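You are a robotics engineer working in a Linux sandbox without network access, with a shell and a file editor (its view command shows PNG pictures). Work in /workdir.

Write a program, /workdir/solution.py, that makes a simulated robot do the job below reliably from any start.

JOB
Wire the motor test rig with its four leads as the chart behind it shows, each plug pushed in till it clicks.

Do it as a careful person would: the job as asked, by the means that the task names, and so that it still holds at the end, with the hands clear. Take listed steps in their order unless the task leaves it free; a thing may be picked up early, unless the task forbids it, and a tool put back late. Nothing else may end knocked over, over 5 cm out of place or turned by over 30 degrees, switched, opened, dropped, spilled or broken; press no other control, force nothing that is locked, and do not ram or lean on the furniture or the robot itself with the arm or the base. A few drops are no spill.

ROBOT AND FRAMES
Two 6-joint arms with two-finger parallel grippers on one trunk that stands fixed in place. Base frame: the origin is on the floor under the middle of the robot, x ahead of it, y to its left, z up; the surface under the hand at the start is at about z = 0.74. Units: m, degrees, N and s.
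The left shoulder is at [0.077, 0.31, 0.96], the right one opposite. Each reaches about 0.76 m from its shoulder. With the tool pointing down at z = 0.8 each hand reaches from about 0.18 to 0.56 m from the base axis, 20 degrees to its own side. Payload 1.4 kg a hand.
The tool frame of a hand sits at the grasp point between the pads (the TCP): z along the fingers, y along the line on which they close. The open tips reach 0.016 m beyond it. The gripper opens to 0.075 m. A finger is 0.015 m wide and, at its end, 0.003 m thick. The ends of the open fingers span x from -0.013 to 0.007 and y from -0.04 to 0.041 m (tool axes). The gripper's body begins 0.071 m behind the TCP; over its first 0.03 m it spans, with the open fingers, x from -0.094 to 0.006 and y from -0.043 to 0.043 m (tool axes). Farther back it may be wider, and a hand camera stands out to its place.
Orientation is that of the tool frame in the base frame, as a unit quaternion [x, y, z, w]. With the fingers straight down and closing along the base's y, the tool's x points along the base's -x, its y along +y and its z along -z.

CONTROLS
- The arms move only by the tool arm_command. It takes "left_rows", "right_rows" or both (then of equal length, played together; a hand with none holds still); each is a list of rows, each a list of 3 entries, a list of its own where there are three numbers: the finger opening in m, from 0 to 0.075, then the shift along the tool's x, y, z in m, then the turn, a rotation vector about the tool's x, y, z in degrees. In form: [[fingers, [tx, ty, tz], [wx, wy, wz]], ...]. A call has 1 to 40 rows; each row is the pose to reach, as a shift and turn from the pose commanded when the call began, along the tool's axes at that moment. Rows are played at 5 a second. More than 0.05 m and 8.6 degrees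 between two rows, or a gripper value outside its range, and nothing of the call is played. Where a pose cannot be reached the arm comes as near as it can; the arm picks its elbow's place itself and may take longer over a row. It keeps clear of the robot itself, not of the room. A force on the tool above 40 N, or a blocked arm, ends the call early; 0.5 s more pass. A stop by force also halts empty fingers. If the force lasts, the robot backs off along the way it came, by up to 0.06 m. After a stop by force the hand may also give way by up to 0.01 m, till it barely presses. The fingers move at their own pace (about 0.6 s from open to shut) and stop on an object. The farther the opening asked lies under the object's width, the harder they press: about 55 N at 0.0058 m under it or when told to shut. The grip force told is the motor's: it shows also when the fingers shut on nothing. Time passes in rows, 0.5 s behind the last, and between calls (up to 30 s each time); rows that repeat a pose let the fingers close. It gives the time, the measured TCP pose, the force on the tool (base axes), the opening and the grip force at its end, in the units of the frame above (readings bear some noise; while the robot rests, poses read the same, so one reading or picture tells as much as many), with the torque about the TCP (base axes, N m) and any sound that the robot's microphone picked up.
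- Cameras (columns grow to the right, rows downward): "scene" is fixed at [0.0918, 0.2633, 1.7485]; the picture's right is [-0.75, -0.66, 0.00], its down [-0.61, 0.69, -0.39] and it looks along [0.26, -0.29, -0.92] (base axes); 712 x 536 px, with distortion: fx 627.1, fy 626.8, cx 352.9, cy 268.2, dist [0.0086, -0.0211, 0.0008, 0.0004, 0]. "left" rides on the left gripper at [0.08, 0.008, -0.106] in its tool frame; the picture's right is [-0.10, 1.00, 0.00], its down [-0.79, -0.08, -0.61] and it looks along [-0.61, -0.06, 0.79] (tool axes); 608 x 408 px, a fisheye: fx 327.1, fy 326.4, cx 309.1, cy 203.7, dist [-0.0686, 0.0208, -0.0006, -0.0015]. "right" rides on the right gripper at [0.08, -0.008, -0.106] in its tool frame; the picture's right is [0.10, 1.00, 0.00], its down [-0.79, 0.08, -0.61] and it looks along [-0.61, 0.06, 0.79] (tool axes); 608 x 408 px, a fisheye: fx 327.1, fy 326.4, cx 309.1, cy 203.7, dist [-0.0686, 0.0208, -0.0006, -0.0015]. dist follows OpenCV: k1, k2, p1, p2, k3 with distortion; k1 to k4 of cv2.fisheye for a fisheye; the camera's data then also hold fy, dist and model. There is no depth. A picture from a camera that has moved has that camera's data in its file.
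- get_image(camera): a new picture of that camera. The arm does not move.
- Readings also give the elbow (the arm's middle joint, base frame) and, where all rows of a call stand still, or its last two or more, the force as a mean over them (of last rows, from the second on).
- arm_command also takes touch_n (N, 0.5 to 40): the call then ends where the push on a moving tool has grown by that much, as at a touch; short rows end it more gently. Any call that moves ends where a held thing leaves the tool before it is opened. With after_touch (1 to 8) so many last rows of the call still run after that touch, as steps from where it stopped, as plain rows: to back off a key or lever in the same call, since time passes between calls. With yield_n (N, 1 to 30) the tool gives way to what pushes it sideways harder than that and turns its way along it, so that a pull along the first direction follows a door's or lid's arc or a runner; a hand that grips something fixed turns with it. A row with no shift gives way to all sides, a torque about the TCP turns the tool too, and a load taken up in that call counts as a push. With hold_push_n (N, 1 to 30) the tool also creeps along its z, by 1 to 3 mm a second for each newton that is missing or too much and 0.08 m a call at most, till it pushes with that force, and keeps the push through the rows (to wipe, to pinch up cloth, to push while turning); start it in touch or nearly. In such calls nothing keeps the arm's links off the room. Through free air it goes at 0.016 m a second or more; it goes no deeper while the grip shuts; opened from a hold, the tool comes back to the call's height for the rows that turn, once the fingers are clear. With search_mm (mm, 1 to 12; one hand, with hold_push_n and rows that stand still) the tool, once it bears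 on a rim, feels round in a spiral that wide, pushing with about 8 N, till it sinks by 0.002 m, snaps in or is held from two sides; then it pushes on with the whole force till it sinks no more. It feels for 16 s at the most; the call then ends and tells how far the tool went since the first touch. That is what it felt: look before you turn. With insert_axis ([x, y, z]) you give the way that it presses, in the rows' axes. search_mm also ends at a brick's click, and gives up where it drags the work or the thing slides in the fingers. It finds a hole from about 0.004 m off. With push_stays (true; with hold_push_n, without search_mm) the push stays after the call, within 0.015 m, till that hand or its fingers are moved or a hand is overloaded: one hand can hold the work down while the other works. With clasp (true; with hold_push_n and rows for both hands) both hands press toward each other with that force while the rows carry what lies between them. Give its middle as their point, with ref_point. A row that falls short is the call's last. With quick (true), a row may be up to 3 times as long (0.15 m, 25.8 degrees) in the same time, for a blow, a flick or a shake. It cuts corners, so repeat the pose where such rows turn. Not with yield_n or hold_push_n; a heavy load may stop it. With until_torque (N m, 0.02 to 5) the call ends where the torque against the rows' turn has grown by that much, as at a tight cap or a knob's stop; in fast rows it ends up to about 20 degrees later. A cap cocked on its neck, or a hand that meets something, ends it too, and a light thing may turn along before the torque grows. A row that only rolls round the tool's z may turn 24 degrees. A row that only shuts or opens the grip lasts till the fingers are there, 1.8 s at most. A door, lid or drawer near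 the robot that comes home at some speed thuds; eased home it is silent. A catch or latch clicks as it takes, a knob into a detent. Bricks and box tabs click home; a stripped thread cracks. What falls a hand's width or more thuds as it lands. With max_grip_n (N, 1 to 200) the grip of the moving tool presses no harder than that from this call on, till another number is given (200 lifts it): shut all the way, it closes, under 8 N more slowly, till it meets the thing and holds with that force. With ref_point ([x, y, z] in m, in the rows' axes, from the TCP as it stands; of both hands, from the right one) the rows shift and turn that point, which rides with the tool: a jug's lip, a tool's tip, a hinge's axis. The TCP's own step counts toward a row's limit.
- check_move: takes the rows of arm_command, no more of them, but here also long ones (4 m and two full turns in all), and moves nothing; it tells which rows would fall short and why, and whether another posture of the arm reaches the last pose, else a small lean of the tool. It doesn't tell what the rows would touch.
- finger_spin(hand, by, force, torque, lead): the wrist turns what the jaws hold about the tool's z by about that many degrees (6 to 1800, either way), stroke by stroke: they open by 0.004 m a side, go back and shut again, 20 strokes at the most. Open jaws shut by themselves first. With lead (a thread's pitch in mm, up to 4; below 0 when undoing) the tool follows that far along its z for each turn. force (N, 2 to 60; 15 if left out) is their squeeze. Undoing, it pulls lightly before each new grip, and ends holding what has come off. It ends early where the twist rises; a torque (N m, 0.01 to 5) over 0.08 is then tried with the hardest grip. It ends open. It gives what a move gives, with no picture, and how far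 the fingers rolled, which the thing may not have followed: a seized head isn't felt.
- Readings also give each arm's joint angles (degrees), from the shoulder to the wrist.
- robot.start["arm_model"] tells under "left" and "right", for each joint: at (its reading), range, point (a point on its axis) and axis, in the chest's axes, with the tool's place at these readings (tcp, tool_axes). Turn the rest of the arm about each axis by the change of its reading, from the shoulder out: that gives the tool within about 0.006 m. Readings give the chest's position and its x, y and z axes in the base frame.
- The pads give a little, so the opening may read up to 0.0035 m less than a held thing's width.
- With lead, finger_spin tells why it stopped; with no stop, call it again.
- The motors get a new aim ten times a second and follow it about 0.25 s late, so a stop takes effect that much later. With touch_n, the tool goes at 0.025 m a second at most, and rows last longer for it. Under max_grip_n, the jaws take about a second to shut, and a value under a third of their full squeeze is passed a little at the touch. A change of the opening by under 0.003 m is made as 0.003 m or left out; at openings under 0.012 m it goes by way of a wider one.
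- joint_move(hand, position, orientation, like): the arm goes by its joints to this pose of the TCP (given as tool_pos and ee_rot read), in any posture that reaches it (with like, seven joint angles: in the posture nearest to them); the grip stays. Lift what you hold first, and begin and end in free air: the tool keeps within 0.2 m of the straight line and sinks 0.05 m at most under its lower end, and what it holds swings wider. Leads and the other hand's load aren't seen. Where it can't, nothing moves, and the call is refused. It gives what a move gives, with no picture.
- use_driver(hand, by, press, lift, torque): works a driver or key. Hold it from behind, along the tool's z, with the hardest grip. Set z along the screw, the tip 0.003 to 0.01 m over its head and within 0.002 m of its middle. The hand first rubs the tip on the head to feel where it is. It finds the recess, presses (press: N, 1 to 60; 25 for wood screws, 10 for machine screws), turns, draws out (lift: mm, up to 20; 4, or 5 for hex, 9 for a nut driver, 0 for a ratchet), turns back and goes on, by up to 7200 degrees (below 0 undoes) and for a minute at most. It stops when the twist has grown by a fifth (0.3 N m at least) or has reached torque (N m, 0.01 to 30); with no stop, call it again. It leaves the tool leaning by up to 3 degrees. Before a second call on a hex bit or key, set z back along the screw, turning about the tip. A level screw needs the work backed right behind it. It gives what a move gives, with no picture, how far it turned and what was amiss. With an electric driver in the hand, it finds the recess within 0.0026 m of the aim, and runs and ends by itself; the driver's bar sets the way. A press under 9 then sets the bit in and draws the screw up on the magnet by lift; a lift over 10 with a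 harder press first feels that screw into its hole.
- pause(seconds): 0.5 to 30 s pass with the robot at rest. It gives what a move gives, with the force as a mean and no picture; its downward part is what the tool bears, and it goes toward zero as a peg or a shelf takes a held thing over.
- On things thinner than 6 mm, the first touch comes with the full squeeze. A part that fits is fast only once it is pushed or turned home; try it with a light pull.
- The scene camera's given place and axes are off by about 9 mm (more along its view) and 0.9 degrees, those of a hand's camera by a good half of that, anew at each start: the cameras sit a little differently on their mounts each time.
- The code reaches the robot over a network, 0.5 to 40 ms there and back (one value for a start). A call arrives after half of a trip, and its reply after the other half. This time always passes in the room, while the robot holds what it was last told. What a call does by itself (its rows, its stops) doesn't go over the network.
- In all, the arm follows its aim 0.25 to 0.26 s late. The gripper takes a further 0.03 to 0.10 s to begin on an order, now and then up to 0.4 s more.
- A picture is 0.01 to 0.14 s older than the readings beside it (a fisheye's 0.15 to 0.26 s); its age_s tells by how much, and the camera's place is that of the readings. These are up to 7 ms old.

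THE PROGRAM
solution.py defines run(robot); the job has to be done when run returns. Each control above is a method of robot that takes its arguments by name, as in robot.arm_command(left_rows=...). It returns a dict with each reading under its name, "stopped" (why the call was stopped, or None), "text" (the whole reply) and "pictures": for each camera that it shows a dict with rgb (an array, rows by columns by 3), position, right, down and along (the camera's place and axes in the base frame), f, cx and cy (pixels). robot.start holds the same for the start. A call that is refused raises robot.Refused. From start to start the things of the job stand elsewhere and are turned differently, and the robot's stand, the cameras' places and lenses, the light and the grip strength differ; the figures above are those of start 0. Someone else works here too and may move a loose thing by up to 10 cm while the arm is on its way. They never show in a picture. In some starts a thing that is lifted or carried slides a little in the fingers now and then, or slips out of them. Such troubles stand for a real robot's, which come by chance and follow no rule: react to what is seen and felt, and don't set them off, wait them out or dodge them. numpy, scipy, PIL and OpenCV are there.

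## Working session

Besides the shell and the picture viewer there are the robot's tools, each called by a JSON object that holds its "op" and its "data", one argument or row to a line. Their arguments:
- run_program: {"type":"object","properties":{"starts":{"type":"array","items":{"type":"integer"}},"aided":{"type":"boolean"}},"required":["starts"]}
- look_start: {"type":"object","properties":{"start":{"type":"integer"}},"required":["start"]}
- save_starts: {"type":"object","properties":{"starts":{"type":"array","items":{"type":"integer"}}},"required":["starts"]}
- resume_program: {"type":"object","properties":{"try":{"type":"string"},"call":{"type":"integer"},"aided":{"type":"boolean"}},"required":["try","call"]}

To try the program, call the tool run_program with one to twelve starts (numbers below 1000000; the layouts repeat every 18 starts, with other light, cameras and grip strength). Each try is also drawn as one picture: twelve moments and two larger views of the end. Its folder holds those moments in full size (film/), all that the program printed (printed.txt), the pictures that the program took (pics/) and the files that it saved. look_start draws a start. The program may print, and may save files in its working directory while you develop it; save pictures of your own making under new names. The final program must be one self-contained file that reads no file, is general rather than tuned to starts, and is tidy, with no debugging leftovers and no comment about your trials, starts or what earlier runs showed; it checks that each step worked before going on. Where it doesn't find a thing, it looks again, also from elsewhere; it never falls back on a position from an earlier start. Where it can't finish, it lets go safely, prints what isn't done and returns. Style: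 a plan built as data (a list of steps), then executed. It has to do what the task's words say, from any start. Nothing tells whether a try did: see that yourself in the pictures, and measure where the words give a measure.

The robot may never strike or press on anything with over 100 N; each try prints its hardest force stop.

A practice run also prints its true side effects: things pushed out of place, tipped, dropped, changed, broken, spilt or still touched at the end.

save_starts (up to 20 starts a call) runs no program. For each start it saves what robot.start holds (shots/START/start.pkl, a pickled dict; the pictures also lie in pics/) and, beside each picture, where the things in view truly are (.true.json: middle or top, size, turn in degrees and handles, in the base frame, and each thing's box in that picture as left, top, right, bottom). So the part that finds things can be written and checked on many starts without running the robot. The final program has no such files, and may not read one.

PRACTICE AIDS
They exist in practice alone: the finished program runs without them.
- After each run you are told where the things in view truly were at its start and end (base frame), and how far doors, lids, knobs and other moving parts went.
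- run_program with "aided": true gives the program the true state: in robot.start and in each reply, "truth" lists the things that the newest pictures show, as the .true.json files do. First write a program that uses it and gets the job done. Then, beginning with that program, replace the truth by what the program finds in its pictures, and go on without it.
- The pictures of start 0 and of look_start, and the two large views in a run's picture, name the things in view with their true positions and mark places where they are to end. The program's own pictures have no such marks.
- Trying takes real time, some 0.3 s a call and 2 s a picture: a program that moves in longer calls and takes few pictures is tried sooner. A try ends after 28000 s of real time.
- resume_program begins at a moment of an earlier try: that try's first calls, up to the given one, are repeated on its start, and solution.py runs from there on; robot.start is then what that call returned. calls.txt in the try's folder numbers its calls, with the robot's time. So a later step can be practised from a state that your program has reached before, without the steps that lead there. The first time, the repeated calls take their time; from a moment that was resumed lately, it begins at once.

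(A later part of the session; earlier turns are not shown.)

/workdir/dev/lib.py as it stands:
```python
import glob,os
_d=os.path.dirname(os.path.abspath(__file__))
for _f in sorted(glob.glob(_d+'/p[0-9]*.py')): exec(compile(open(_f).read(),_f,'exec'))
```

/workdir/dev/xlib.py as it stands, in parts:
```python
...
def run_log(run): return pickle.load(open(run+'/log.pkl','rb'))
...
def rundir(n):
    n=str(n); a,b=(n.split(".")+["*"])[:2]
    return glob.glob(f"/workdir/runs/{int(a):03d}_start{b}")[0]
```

```bash
cd /workdir/dev; sed -n '/^50 grasp/,/^80 /p' /workdir/runs/046_start113/notes.txt | cut -c1-150; sed -n '/^44 grasp/,/^60 /p;/^97 grasp/,/^160 /p' /workdir/runs/046_start122/notes.txt | cut -c1-150 | head -50; python - <<'E'
from xlib import *
for spec,a,b in(('46.113',50,66),('46.122',44,60)):
    run=rundir(spec); D=run_log(run)
    for n,(name,kw,r) in enumerate(D['calls'][a:b],a+1):
        for s in('left','right'):
            if s+'_rows' in kw: print(' ',n,s[0],len(kw[s+'_rows']),r[s+'_tool_pos'],np.delete(r[s+'_joint angles'],2),r[s+'_ft_force'],'OOR'*('out of reach' in r['text']))
E
```

```text
50 grasp motor lead right at(-67,176,-9) H44/-24 op41 as0 enNone c0.54 socket=STAND IN
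53 lying m9 moved[  0.1 -10.2  -1.2] [ 0.5  0.2 -1.6] tool[-0.8 11.4  1. ] [-5.5 -9.5 52. ] T[ 1.6 -0.4 -2. ] -1 90 sh0.97
56 lying m6 moved[-0.1  0.4  0.7] [-1.4 -0.2  1.3] tool[-0.5 -0.2 -0.6] [ 0.4 -0.1  8.4] T[ 0.2 -0.7 -0.6] -1 90 sh0.94
58 lying m6 moved[-0.2 -0.2 -0.1] [-0.2 -0.3  0.2] tool[ 0.2 -0.2 -0.5] [1.4 1.4 5.5] T[ 0.  -1.  -0.4] -1 90 sh0.95
61 lying m6 moved[ 0.3  0.1 -0.4] [-0.  -0.1 -0.2] tool[ 1.3 -0.9  0.6] [ 1.5  3.7 15.9] T[ 0.  -1.  -0.6] -1 90 sh0.85
64 lying m6 moved[ 0.  -0.2 -0.2] [-0.   0.3  0. ] tool[ 1.4 -0.5  0.2] [-0.1  1.4 11.5] T[ 0.  -0.6 -0.6] -1 90 sh0.98
65 setback why=something keeps the fingers from getting down beside the plug
70 survey m11 mot(-59,234,-11) mot(-69,176,-10) sup(-103,91,26) sup(-79,38,26) sig(-77,-27,-1)
70 grasp motor lead right at(-69,176,-10) H38/-24 op41 as0 enNone c0.38 socket=STAND IN
73 lying m10 moved[-1.4 -0.2  0. ] [ 0.1  0.1 -0.6] tool[0.4 0.8 0.3] [-2.9  1.7 76.9] T[-0.3 -0.4 -0.4] -1 90 sh1.00
76 lying m8 moved[ 0.6 -0.   0.2] [-0.3 -0.2  0.2] tool[ 0.4 -0.2 -0.1] [ 0.2  2.  16.2] T[-0.6 -0.7 -0.2] -1 90 sh0.99
78 lying m6 moved[-0.   0.2  0.1] [-0.  -0.1 -0.1] tool[ 0.3 -0.5 -0.3] [0.2 1.3 1.5] T[-0.6 -0.8 -0.3] -0 90 sh1.00
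79 grip opening=0.0198
83 held m13 share=0.953 hidden=0 moved[-0.5  0.3 -0.1] [ 0.1 -0.1  0.3] T[-0.5  0.  -0.9] -1 89
85 dry at[0.1 0.5 0.3] [-11.5   1.1  -2.4]
87 dab at[ 0.1  0.2 -0.2] [ 0.1 -0.3  0.5] offset[0. 0.] miss[-0.3  0.4] m12 T[ 0.1  0.1 -0.8] -0 90
89 press force=[15, 0, 0] heard= [ 0.  -0.3 -0.1] [-6.  -0.3  0.3] m12 T[-0.   0.1 -1. ] -0 90
   !90 stopped in row 10 (right hand): the arm was blocked; the commanded pose is now the measured one snap
91 press force=[26, 0, 0] heard=snap [ 0.2 -0.9 -0.2] [-0.3 -0.5  0.6] m11 T[-0.3 -0.  -0.9] -0 91
   !92 stopped in row 10 (right hand): the arm was blocked; the commanded pose is now the measured one 
93 press force=[26, 0, 0] heard= [0.1 0.  0. ] [-0.1 -0.3  0.5] m11 T[-0.1  0.1 -0.7] -1 90
98 survey m12 mot(-134,-86,58) sup(-103,93,27) sup(-75,28,22) sig(-75,-91,-12) sig(-77,-28,-2) pow(-69,-221,5) pow(-70,-166,4)
98 grasp motor lead right at(-134,-86,58) H32/-23 op41 as0 enNone c0.62 socket=DRIVER MOTOR
100 lying m10 moved[-0.7  5.2 -3.3] [-0.9  1.5  2.6] tool[2.5 0.7 2.9] [-11.3  -5.5  56.9] T[-0.1  0.6 -0.7] -0 89 sh0.90
103 lying m9 moved[-0.5  0.2 -0.2] [-0.4 -0.  -0.1] tool[ 0.4 -0.6  0.2] [ 1.9 -1.8 15. ] T[-0.6  0.6 -0.7] -0 89 sh0.81
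105 lying m11 moved[-0.1 -0.3 -0.4] [-0.1  0.1  0.1] tool[0.1 0.3 0.5] [ 0.4 -0.1 -0.1] T[-0.7  0.7 -0.6] -1 89 sh0.87
106 grip opening=0.0205
109 held m8 share=0.918 hidden=0 moved[-6.5  0.3 -0.4] [-0.5 -0.2 -0. ] T[ 0.1  0.2 -1.6] -1 89
111 dry at[ 0.  -0.2 -0.6] [-6.2 -1.1  1.1]
113 dab at[0.2 0.2 0.1] [ 0.9  1.2 -0.8] offset[0. 0.] miss[ 1.2 -0.8] m11 T[ 0.9  0.2 -1. ] -1 90
115 dab at[ 0.3 -0.1 -0.2] [ 0.4  0.3 -0.1] offset[0. 0.] miss[ 0.3 -0.1] m11 T[ 0.4  0.4 -1.5] -0 90
117 press force=[15, 0, 0] heard= [ 0.3 -0.4 -0.2] [-5.1 -0.2 -0. ] m11 T[ 0.9 -0.1 -1.4] -0 90
   !118  snap
119 press force=[26, 0, 0] heard=snap [ 0.4 -0.6 -0.2] [ 0.5 -0.2 -0. ] m12 T[ 0.5 -0.1 -1.5] -0 90
   !120 stopped in row 10 (right hand): the arm was blocked; the commanded pose is now the measured one 
121 press force=[26, 0, 0] heard= [ 0.2  0.2 -0.2] [ 0.6 -0.2  0. ] m12 T[ 0.6 -0.2 -1.2] -0 90
127 survey m13 sup(-103,91,26) sup(-74,27,24) sig(-74,-90,-9) sig(-77,-27,-1)
127 grasp supply lead left at(-103,91,26) H38/-24 op41 as0 enNone c0.14 TANGLE socket=SUPPLY OUT
129 lying m12 moved[ 4.2 -3.4  0.9] [-0.3  0.6 -0.2] tool[-1.1  5.7 -0.6] [-3.9 10.1 62.2] T[ 1.6  0.1 -1.6] 0 90 sh0.96
133 lying m11 moved[-0.2  0.3 -0.4] [-1.2 -0.3  1.1] tool[ 0.2 -0.3  0.5] [ 1.1  1.2 14.7] T[ 0.3 -0.1 -0.4] -0 90 sh0.95
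135 lying m9 moved[-0.1  0.1 -0.2] [-0.1 -0.1  0.2] tool[ 0.4 -0.4  0.4] [ 0.4  1.3 -0.3] T[ 0.2 -0.1 -0.1] -0 90 sh0.95
136 grip opening=0.0198
140 held m12 share=0.922 hidden=0 moved[0.  0.3 0.2] [-0.4  0.1 -0.2] T[-0.1 -0.  -1.4] 1 89
142 dry at[-0.  -0.6  0. ] [-7.3 -1.1  0.8]
144 dab at[ 0.1  0.2 -0.3] [0.6 0.2 0.4] offset[0. 0.] miss[0.1 0.4] m14 T[-0.4  0.2 -0.8] -0 89
146 press force=[15, 0, 0] heard= [-0.1  0.2 -0.5] [-5.9  0.2  0.6] m14 T[ 0.1  0.3 -0.7] 0 89
   !147  snap
148 press force=[26, 0, 0] heard=snap [-0.2 -0.3 -0.5] [-0.1 -0.   0.3] m14 T[-0.1  0.1 -1.1] 1 90
   !149 stopped in row 10 (left hand): the arm was blocked; the commanded pose is now the measured one 
150 press force=[26, 0, 0] heard= [ 0.   0.4 -0.4] [-0.3  0.1  0.4] m14 T[-0.3  0.2 -0.8] 1 89
152 pairs scores=[0, 0, 7] leads=sup pow pow sup
155 survey m12 sup(-56,80,-39) sig(-75,-90,-9) sig(-77,-28,-2)
155 pairs scores=[0, 0, 44] leads=sup pow pow sup
155 grasp supply lead left at(-56,80,-39) H38/-24 op41 as0 enNone c0.11 socket=METER IN
157 lying m10 moved[-2.1 -6.3 -1.4] [-1.1 -0.2  0.7] tool[5.  6.9 1.1] [-7.4  1.2 60.7] T[ 1.2 -0.7 -1.4] -1 90 sh0.97
160 lying m6 moved[ 0.4 -0.   0.1] [-0.6  0.3  0.7] tool[-0.4 -0.1 -0.1] [ 1.   0.1 14.7] T[ 0.7 -0.4 -0.7] -1 90 sh0.87
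162 lying m2 moved[-0.2 -0.   0.4] [-0.4 -0.4  0.1] tool[-0.  -0.2 -0.5] [0.9 0.6 1. ] T[ 0.2 -0.9 -0.6] -0 90 sh0.82
163 grip opening=0.0199
166 held m9 share=0.97 hidden=0 moved[ 3.2 -0.3  0.2] [-0.4  0.1 -0.2] T[ 0.5  0.1 -0.7] -0 89
168 dry at[ 0.5  0.2 -0.4] [-10.7   0.6  -0.1]
170 dab at[ 0.1  0.2 -0. ] [0.6 0.3 0.5] offset[0. 0.] miss[0.3 0.5] m12 T[ 0.6  0.3 -0.8] -0 89
172 press force=[15, 0, 0] heard= [-0.2 -0.3 -0.3] [-5.4  0.1  0.4] m12 T[ 0.6  0.2 -1. ] -0 90
   !173  snap
174 press force=[26, 0, 0] heard=snap [-0.4 -0.5 -0.3] [0.4 0.  0.4] m12 T[ 0.4  0.1 -1.1] -0 90
176 press force=[26, 0, 0] heard= [ 0.1  0.2 -0.4] [0.5 0.1 0.3] m12 T[ 0.5  0.2 -0.9] -0 89
180 survey m13 sig(-75,-90,-9) sig(-77,-28,-2)
180 grasp signal lead left at(-77,-28,-2) H38/-24 op32 as0 enNone c0.08 TANGLE socket=THROTTLE OUT
182 lying m8 moved[ 1.9 -0.6 -0.3] [ 0.5  0.  -0.3] tool[ 1.2  1.7 -0.1] [-6.3  3.1 58.1] T[-0.1 -0.2 -0.8] 0 90 sh0.90
185 lying m5 moved[-0.4 -0.  -0.3] [ 0.4 -0.1 -0.1] tool[-0.2 -0.2  0.1] [-0.7 -1.9 15.5] T[ 0.3 -0.2 -0.9] -0 90 sh0.90
187 lying m5 moved[ 0.1  0.1 -0.2] [ 0.1 -0.1 -0. ] tool[-0.2 -0.1  0.3] [-0.7 -2.4  0.9] T[ 0.4 -0.3 -0.9] -0 90 sh0.95
188 grip opening=0.0103
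192 held m19 share=1 hidden=0.0444 moved[-0.   1.5 -0.2] [ 0.1 -0.1  0.1] T[ 1.1 -0.  -0.7] -0 88
196 dry at[-0.2 -0.3 -0.5] [-5.1 -5.2  4.6]
198 dab at[ 0.1  0.2 -0.1] [ 0.8  2.6 -3.2] offset[0. 0.] miss[ 2.6 -3.2] m11 T[ 0.8 -0.3 -1.4] -0 90
200 dab at[-0.  -0.4 -0.1] [ 2.2  0.1 -0.4] offset[0. 0.] miss[ 0.  -0.3] m11 T[ 1.2  0.1 -0.8] -0 91
202 press force=[15, 0, 0] heard= [-0.4 -0.7 -0. ] [-5.  -0.3 -0.1] m11 T[ 1.  -0.3 -0.6] -0 91
   !203  snap
204 press force=[26, 0, 0] heard=snap [-0.3 -0.5 -0.2] [ 0.8 -0.3  0.1] m11 T[ 0.8 -0.2 -1.3] -0 91
206 press force=[26, 0, 0] heard= [ 0.1  0.3 -0.5] [ 1.  -0.2  0.1] m11 T[ 1.  -0.1 -1.1] -1 90
211 survey m17 sig(-129,-60,-64) pow(-69,-223,3) pow(-70,-166,3)
211 grasp signal lead left at(-129,-60,-64) H38/-24 op32 as0 enNone c0.08 socket=DRIVER SIGNAL
214 lying m12 moved[-1.  -3.  -0.7] [ 0.4 -0.4 -0.3] tool[1.8 0.9 1.8] [ 4.5  3.1 71.4] T[ 0.2 -0.9 -0.8] -0 90 sh1.00
217 lying m10 moved[-0.2 -0.7 -0.2] [ 0.2 -0.7 -0.4] tool[0.4 0.1 0.4] [ 0.6 -0.2 16.4] T[ 0.5 -1.5 -1.2] -0 90 sh0.96
219 lying m8 moved[ 1.1 -0.9 -0.2] [-0.   0.2  0.3] tool[-0.2 -0.1 -0. ] [-1.1  1.8 -0.2] T[ 0.5 -1.3 -0.8] -1 90 sh0.99
220 grip opening=0.0104
223 held m9 share=1 hidden=0 moved[ 0.   0.5 -0.3] [-0.  -0.2 -0. ] T[ 1.3  0.3 -1.3] 0 89
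225 dry at[ 0.   0.1 -0.5] [-10.7  -0.5  -0.6]
227 dab at[ 0.1 -0.  -0.3] [ 0.8 -0.8  0.6] offset[0. 0.] miss[-0.9  0.6] m8 T[ 1.8 -0.7 -0.7] -0 90
229 press force=[15, 0, 0] heard= [-0.8 -0.7  0.2] [-3.6 -0.1 -0.1] m9 T[ 1.4 -0.2 -1.5] 0 91
   !230  snap
231 press force=[26, 0, 0] heard=snap [-0.  -0.3 -0.1] [ 1.7 -0.2 -0.1] m9 T[ 1.7 -0.1 -1.4] -0 90
233 press force=[26, 0, 0] heard= [ 0.5  0.3 -0.4] [ 1.7 -0.2 -0. ] m9 T[ 1.7 -0.1 -1.2] -0 90
238 survey m11 pow(-69,-222,2) pow(-70,-164,4)
238 grasp power lead right at(-70,-164,4) H38/-24 op41 as0 en0 c0.27 LOOP socket=METER OUT
240 lying m6 moved[  1.4 -10.7   0.6] [-0.5  0.3 -0.1] tool[-0.7  9.  -0.9] [ 5.2 -0.7 74.6] T[ 1.1 -0.1 -0.5] 0 90 sh0.98
245 lying m3 moved[-0.7 -1.3 -0.5] [ 0.7 -0.1 -0.7] tool[-0.2  1.3  0.5] [ 0.2  0.3 12.4] T[ 1.8 -0.1 -1.5] -0 90 sh0.98
247 lying m3 moved[ 0.   0.  -0.2] [-0.4  0.2  0.5] tool[-0.2  0.3  0.4] [-0.2 -1.   0.5] T[ 1.4  0.2 -0.9] -0 90 sh0.92
248 grip opening=0.0198
250 held m7 share=0.938 hidden=0 moved[-0.6  0.1 -0.5] [-0.9 -0.  -0.2] T[ 1.6 -0.  -1.5] -1 90
253 held m8 share=0.969 hidden=0 moved[-0.4  0.1 -0.4] [-1.1  0.  -0.1] T[ 1.2 -0.2 -2. ] -1 89
255 dry at[-0.5 -0.4  0.5] [-4.7 -0.4  5.6]
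257 dab at[-0.   0.2 -0. ] [ 1.4 -0.5 -3.2] offset[0. 0.] miss[-0.5 -3.3] m7 T[ 1.4 -0.5 -1.5] -1 89
259 dab at[-0.1  0.2 -0.2] [ 2.1  0.9 -0. ] offset[0. 0.] miss[ 0.8 -0.1] m8 T[ 1.1 -0.1 -1.3] -1 89
261 press force=[15, 0, 0] heard= [-0.2  0.1 -0. ] [-4.  -0.1 -0.1] m9 T[ 1.  -0.  -1.4] -1 89
   !262  snap
263 press force=[26, 0, 0] heard=snap [ 0.3 -0.3 -0.3] [ 1.5 -0.1 -0.2] m9 T[ 1.5 -0.1 -1.6] -0 90
265 press force=[26, 0, 0] heard= [-0.2  0.4 -0.1] [ 1.5 -0.1 -0.2] m9 T[ 1.5 -0.1 -1.4] -0 89
269 survey m9 pow(-80,-182,-60)
269 grasp power lead right at(-80,-182,-60) H38/-24 op34 as0 en-8 c0.25 LOOP socket=DRIVER POWER
271 lying m7 moved[14.4  6.9  4.5] [-1.3 -0.   1.3] tool[-4.3 -2.9 -5.7] [-3.4  4.3 58.2] T[ 0.9  0.  -1. ] -0 70 sh0.98
276 lying m5 moved[-0.1  0.4 -0.2] [-0.4 -0.1  0.1] tool[ 0.  -0.2  0.3] [ 1.5  0.  12.5] T[ 0.6 -0.  -0.8] -0 70 sh0.97
278 lying m3 moved[ 0.2 -0.2 -0.1] [0.1 0.3 0.2] tool[0.1 0.2 0.1] [-1.1 -0.6  0.3] T[ 0.7  0.3 -0.6] -0 70 sh0.92
279 grip opening=0.0198
281 held m7 share=0.91 hidden=0 moved[ 0.1  0.1 -0.3] [-0.  -0.2  0.2] T[ 0.4  0.2 -1.1] -0 70
284 held m7 share=0.908 hidden=0 moved[ 0.6  0.  -0.6] [-0.2 -0.2  0.3] T[-0.4 -0.5 -0.3] 0 90
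286 dry at[ 0.2 -0.2 -0.3] [-6.1  0.7  1.1]
288 dab at[-0.2  0.1  0.2] [ 0.3 -0.1  0.4] offset[0. 0.] miss[-0.1  0.4] m8 T[-0.7 -0.1 -0.9] 0 90
290 press force=[15, 0, 0] heard= [-0.1 -0.1  0. ] [-6.2 -0.3  0.4] m8 T[-0.2 -0.3 -1. ] 0 90
   !291  snap
292 press force=[26, 0, 0] heard=snap [ 0.3 -0.7 -0.2] [-0.4 -0.3  0.3] m8 T[-0.4 -0.3 -1.2] -0 91
294 press force=[26, 0, 0] heard= [-0.3 -0.  -0. ] [-0.2 -0.3  0.2] m8 T[-0.2 -0.3 -1.1] -0 90
299 survey m9 
301 survey m6 
303 survey m14 
306 survey m11 
308 survey m7 
310 survey m11 
310 pairs scores=[283, 5, 0] leads=sup sup pow pow
310 inspect gaps=-0.0 -0.3 -0.8 -0.1 -0.7 -0.5 0.1 -0.2
44 grasp motor lead right at(-41,198,7) H44/-24 op41 as0 enNone c0.59 socket=STAND IN
47 lying m18 moved[ 1.9 -9.1 -0.6] [-1.3  0.1 -0.9] tool[-0.6  9.3  0.9] [-3.  -1.6 82.6] T[ 0.9 -0.3 -1. ] 0 90 sh0.98
50 lying m10 moved[ 0.3 -0.2  2.7] [0.7 9.2 2. ] tool[-0.5  0.3 -2.6] [-2.  -8.7  6.1] T[-4.3 -0.7  0.9] -0 90 sh0.95
52 lying m10 moved[-0.2 -0.6 -0.3] [ 1.5  0.4 -0.5] tool[1.2 0.2 0.1] [ 0.1  2.3 11.2] T[-2.8 -0.2  0.4] -0 90 sh0.96
55 lying m10 moved[-0.1 -0.2  0.1] [ 0.5  0.3 -0.2] tool[ 0.9 -0.5 -0.2] [ 2.   1.2 11.4] T[-2.3  0.   0.1] -0 90 sh0.91
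58 lying m10 moved[-0.2  0.1  0.2] [ 0.3 -0.  -0.1] tool[ 1.  -0.4 -0.1] [ 0.7  1.6 10.2] T[-2. -0.  0.] -0 90 sh0.99
59 setback why=something keeps the fingers from getting down beside the plug
64 survey m10 mot(-49,255,5) mot(-38,208,9) sup(-64,80,-3) sup(-69,24,-3)
64 grasp motor lead right at(-38,208,9) H38/-24 op41 as0 enNone c0.35 socket=STAND IN
67 lying m13 moved[ 0.4  0.9 -0.7] [-0.2  0.5 -0.5] tool[-0.3  0.1  1. ] [-4.7 -3.  72.5] T[-0.6  0.4 -0.5] -1 90 sh1.00
71 lying m10 moved[1.5 0.6 0.5] [-0.6 -0.3  0.6] tool[-0.  -0.3 -0.4] [-1.   1.1 15.6] T[-1.2  0.   0.1] -0 90 sh0.94
73 lying m11 moved[0.2 0.2 0.1] [ 0.1  0.  -0.1] tool[-0.6 -0.2  0.1] [-2.2  0.1 -0.4] T[-1.2  0.   0.1] 0 90 sh1.00
74 grip opening=0.0199
78 held m13 share=0.881 hidden=0 moved[-0.6 -0.   0.2] [-0.2 -0.  -0.2] T[-0.3  0.6 -1.5] -1 88
80 dry at[-0.2  1.   0.6] [-16.5   2.2  -6.6]
82 dab at[0.  0.  0.1] [ 0.7 -1.6  1.8] offset[0. 0.] miss[-1.6  1.8] m13 T[ 0.7 -0.2 -1.5] 0 89
84 dab at[-0.   0.  -0.2] [ 0.2 -0.8  0.9] offset[0. 0.] miss[-0.8  0.9] m13 T[ 0.2 -0.3 -1.4] -0 89
86 dab at[-0.   0.2  0.1] [ 1.  -0.3  0.8] offset[0. 0.] miss[-0.3  0.7] m13 T[ 0.   0.  -0.5] 0 89
88 press force=[15, 0, 0] heard= [ 0.1 -0.2 -0. ] [-5.6 -0.5  0.7] m13 T[ 0.4 -0.1 -0.6] -0 89
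   !89 stopped in row 10 (right hand): the arm was blocked; the commanded pose is now the measured one snap
90 press force=[26, 0, 0] heard=snap [ 0.2 -1.  -0.1] [-0.  -0.2  0.7] m14 T[-0.   0.2 -0.8] -0 90
   !91 stopped in row 10 (right hand): the arm was blocked; the commanded pose is now the measured one 
92 press force=[26, 0, 0] heard= [ 0.2 -0.  -0.1] [ 0.1 -0.2  0.6] m14 T[ 0.1  0.2 -0.7] -0 89
97 survey m11 mot(-131,-74,65) sup(-64,83,-2) pow(-61,-205,23) sig(-57,-55,10) sig(-50,-107,11) pow(-83,-156,23) sup(-68,23,2)
97 grasp motor lead right at(-131,-74,65) H32/-23 op34 as0 enNone c0.47 socket=DRIVER MOTOR
97 grasp motor lead right at(-131,-74,65) H32/-23 op34 as0 enNone c0.47 socket=DRIVER MOTOR
99 lying m14 moved[ 2.5  2.8 -1.2] [-1.3  1.2  1.6] tool[-1.8  3.5  1.1] [-13.   -5.1  57.1] T[-0.3  0.2 -1.1] 0 90 sh0.97
99 lying m14 moved[ 2.5  2.8 -1.2] [-1.3  1.2  1.6] tool[-1.8  3.5  1.1] [-13.   -5.1  57.1] T[-0.3  0.2 -1.1] 0 90 sh0.97
102 lying m10 moved[-0.3  1.6 -0.1] [-0.5 -0.7  0.9] tool[ 0.7 -1.   0.5] [ 2.   0.8 13.6] T[-0.7 -0.5 -0. ] 0 90 sh0.80
102 lying m10 moved[-0.3  1.6 -0.1] [-0.5 -0.7  0.9] tool[ 0.7 -1.   0.5] [ 2.   0.8 13.6] T[-0.7 -0.5 -0. ] 0 90 sh0.80
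104 lying m8 moved[0.4 0.6 0.3] [ 0.2  0.4 -0.6] tool[ 0.1 -0.4  0. ] [2.7 0.8 2.5] T[-0.5 -0.1 -0.6] 0 90 sh0.77
104 lying m8 moved[0.4 0.6 0.3] [ 0.2  0.4 -0.6] tool[ 0.1 -0.4  0. ] [2.7 0.8 2.5] T[-0.5 -0.1 -0.6] 0 90 sh0.77
107 lying m10 moved[-0.3 -0.1 -0.5] [-0.   0.1  0. ] tool[-0.2 -0.1  0. ] [-1.5 -2.9 -2.3] T[-0.7 -0.  -0.5] -0 90 sh0.92
107 lying m10 moved[-0.3 -0.1 -0.5] [-0.   0.1  0. ] tool[-0.2 -0.1  0. ] [-1.5 -2.9 -2.3] T[-0.7 -0.  -0.5] -0 90 sh0.92
108 grip opening=0.0207
108 grip opening=0.0207
111 held m9 share=0.932 hidden=0 moved[-7.  -0.5 -0.2] [-0.1  0.1  0.1] T[ 1.5 -0.4 -1.4] -0 90
111 held m9 share=0.932 hidden=0 moved[-7.  -0.5 -0.2] [-0.1  0.1  0.1] T[ 1.5 -0.4 -1.4] -0 90
113 dry at[-0.1 -0.1  0.3] [-7.   1.2  0.7]
113 dry at[-0.1 -0.1  0.3] [-7.   1.2  0.7]
115 dab at[-0.1  0.2 -0. ] [ 0.9 -0.6 -0.9] offset[0. 0.] miss[-0.6 -1. ] m12 T[ 0.9  0.4 -1.2] -1 89
115 dab at[-0.1  0.2 -0. ] [ 0.9 -0.6 -0.9] offset[0. 0.] miss[-0.6 -1. ] m12 T[ 0.9  0.4 -1.2] -1 89
117 dab at[-0.   0.2  0.1] [ 0.2 -0.8 -0.2] offset[0. 0.] miss[-0.8 -0.3] m12 T[ 1.2  0.2 -1.5] -1 89
117 dab at[-0.   0.2  0.1] [ 0.2 -0.8 -0.2] offset[0. 0.] miss[-0.8 -0.3] m12 T[ 1.2  0.2 -1.5] -1 89
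119 press force=[15, 0, 0] heard= [ 0.2 -0.3  0.4] [-6.1 -0.2  0.8] m12 T[ 0.9  0.7 -1.6] -1 88
119 press force=[15, 0, 0] heard= [ 0.2 -0.3  0.4] [-6.1 -0.2  0.8] m12 T[ 0.9  0.7 -1.6] -1 88
   !120 stopped in row 10 (right hand): the arm was blocked; the commanded pose is now the measured one 
   !120 stopped in row 10 (right hand): the arm was blocked; the commanded pose is now the measured one 
121 press force=[26, 0, 0] heard= [-0.2  0.1  0.7] [-4.  -0.2  0.9] m12 T[ 1.   0.6 -1.4] -0 87
121 press force=[26, 0, 0] heard= [-0.2  0.1  0.7] [-4.  -0.2  0.9] m12 T[ 1.   0.6 -1.4] -0 87
  51 l 15 [0.2665, 0.4464, 0.9883] [-30.    7.4  95.5  81.2  90.  -32.6] [-5.1, -2.9, -4.0] 
  52 r 29 [0.3881, 0.1601, 0.8186] [ 60.1  71.9  29.7  63.9 122.   62.7] [3.5, 5.4, -1.7] 
  54 r 6 [0.3914, 0.1697, 0.775] [ 63.   70.5  45.8  45.  132.2  64.8] [4.7, 8.8, -0.2] 
  55 r 3 [0.392, 0.1697, 0.7757] [ 62.9  70.4  45.9  44.9 132.1  64.6] [4.2, 8.2, -3.4] 
  57 r 5 [0.3929, 0.1708, 0.7728] [ 62.9  70.   47.4  42.8 132.   64.4] [4.3, 10.5, -3.0] 
  59 r 4 [0.3913, 0.1694, 0.7834] [ 62.9  67.8  49.6  42.4 131.8  63.8] [4.8, 13.5, -1.8] 
  60 r 7 [0.3924, 0.173, 0.7817] [ 63.   67.9  49.9  40.9 131.7  63.7] [-0.5, -0.7, 2.0] 
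  62 r 4 [0.3907, 0.1708, 0.7796] [ 63.   67.9  50.3  41.3 131.7  64.2] [4.0, 6.2, -0.3] 
  63 r 7 [0.3906, 0.1709, 0.7771] [ 63.   68.   50.8  40.7 131.7  64.7] [-1.1, -1.7, 2.6] 
  65 r 4 [0.3886, 0.1664, 0.7768] [ 63.   67.9  50.6  42.3 131.8  65. ] [-1.3, -4.3, -1.3] 
  66 r 4 [0.3887, 0.1665, 0.777] [ 63.   67.9  50.6  42.3 131.8  65. ] [-1.9, -4.5, -0.8] 
  45 l 15 [0.2793, 0.452, 0.9909] [-30.1   6.6  95.   77.8  90.5 -27.4] [-6.0, -3.8, -4.1] 
  46 r 29 [0.4197, 0.1773, 0.8479] [ 57.1  73.3  21.4  59.7 115.1  43.5] [1.3, 1.2, 1.3] 
  48 r 8 [0.421, 0.179, 0.7737] [ 59.3  67.9  52.3  29.  123.1  42.8] [2.2, 5.0, 0.1] 
  49 r 3 [0.4213, 0.1789, 0.7746] [ 59.4  67.9  52.2  29.  123.5  42.9] [-1.3, -3.9, -2.3] 
  51 r 5 [0.4242, 0.191, 0.7786] [ 59.4  68.   52.   26.  121.9  40.4] [-5.7, -10.9, 0.9] 
  53 r 4 [0.4233, 0.1852, 0.7766] [ 59.5  67.9  52.5  26.7 122.9  40.1] [4.4, 7.3, -0.6] 
  54 r 5 [0.426, 0.1903, 0.7782] [ 59.5  68.   52.5  25.1 122.8  40.3] [-6.3, -12.0, 2.8] 
  56 r 4 [0.423, 0.1867, 0.7767] [ 59.5  67.9  52.5  26.4 122.6  40.1] [1.1, 4.3, -1.2] 
  57 r 6 [0.4244, 0.1907, 0.7764] [ 59.5  68.   52.7  24.9 122.5  40.2] [-0.2, 1.6, 3.9] 
  59 r 4 [0.4244, 0.1895, 0.7757] [ 59.5  67.9  53.1  24.8 122.6  40.1] [2.5, 6.3, -0.7] 
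  60 r 4 [0.4243, 0.1894, 0.7757] [ 59.5  67.9  53.1  24.8 122.6  40.1] [2.8, 6.4, -1.0] 
```

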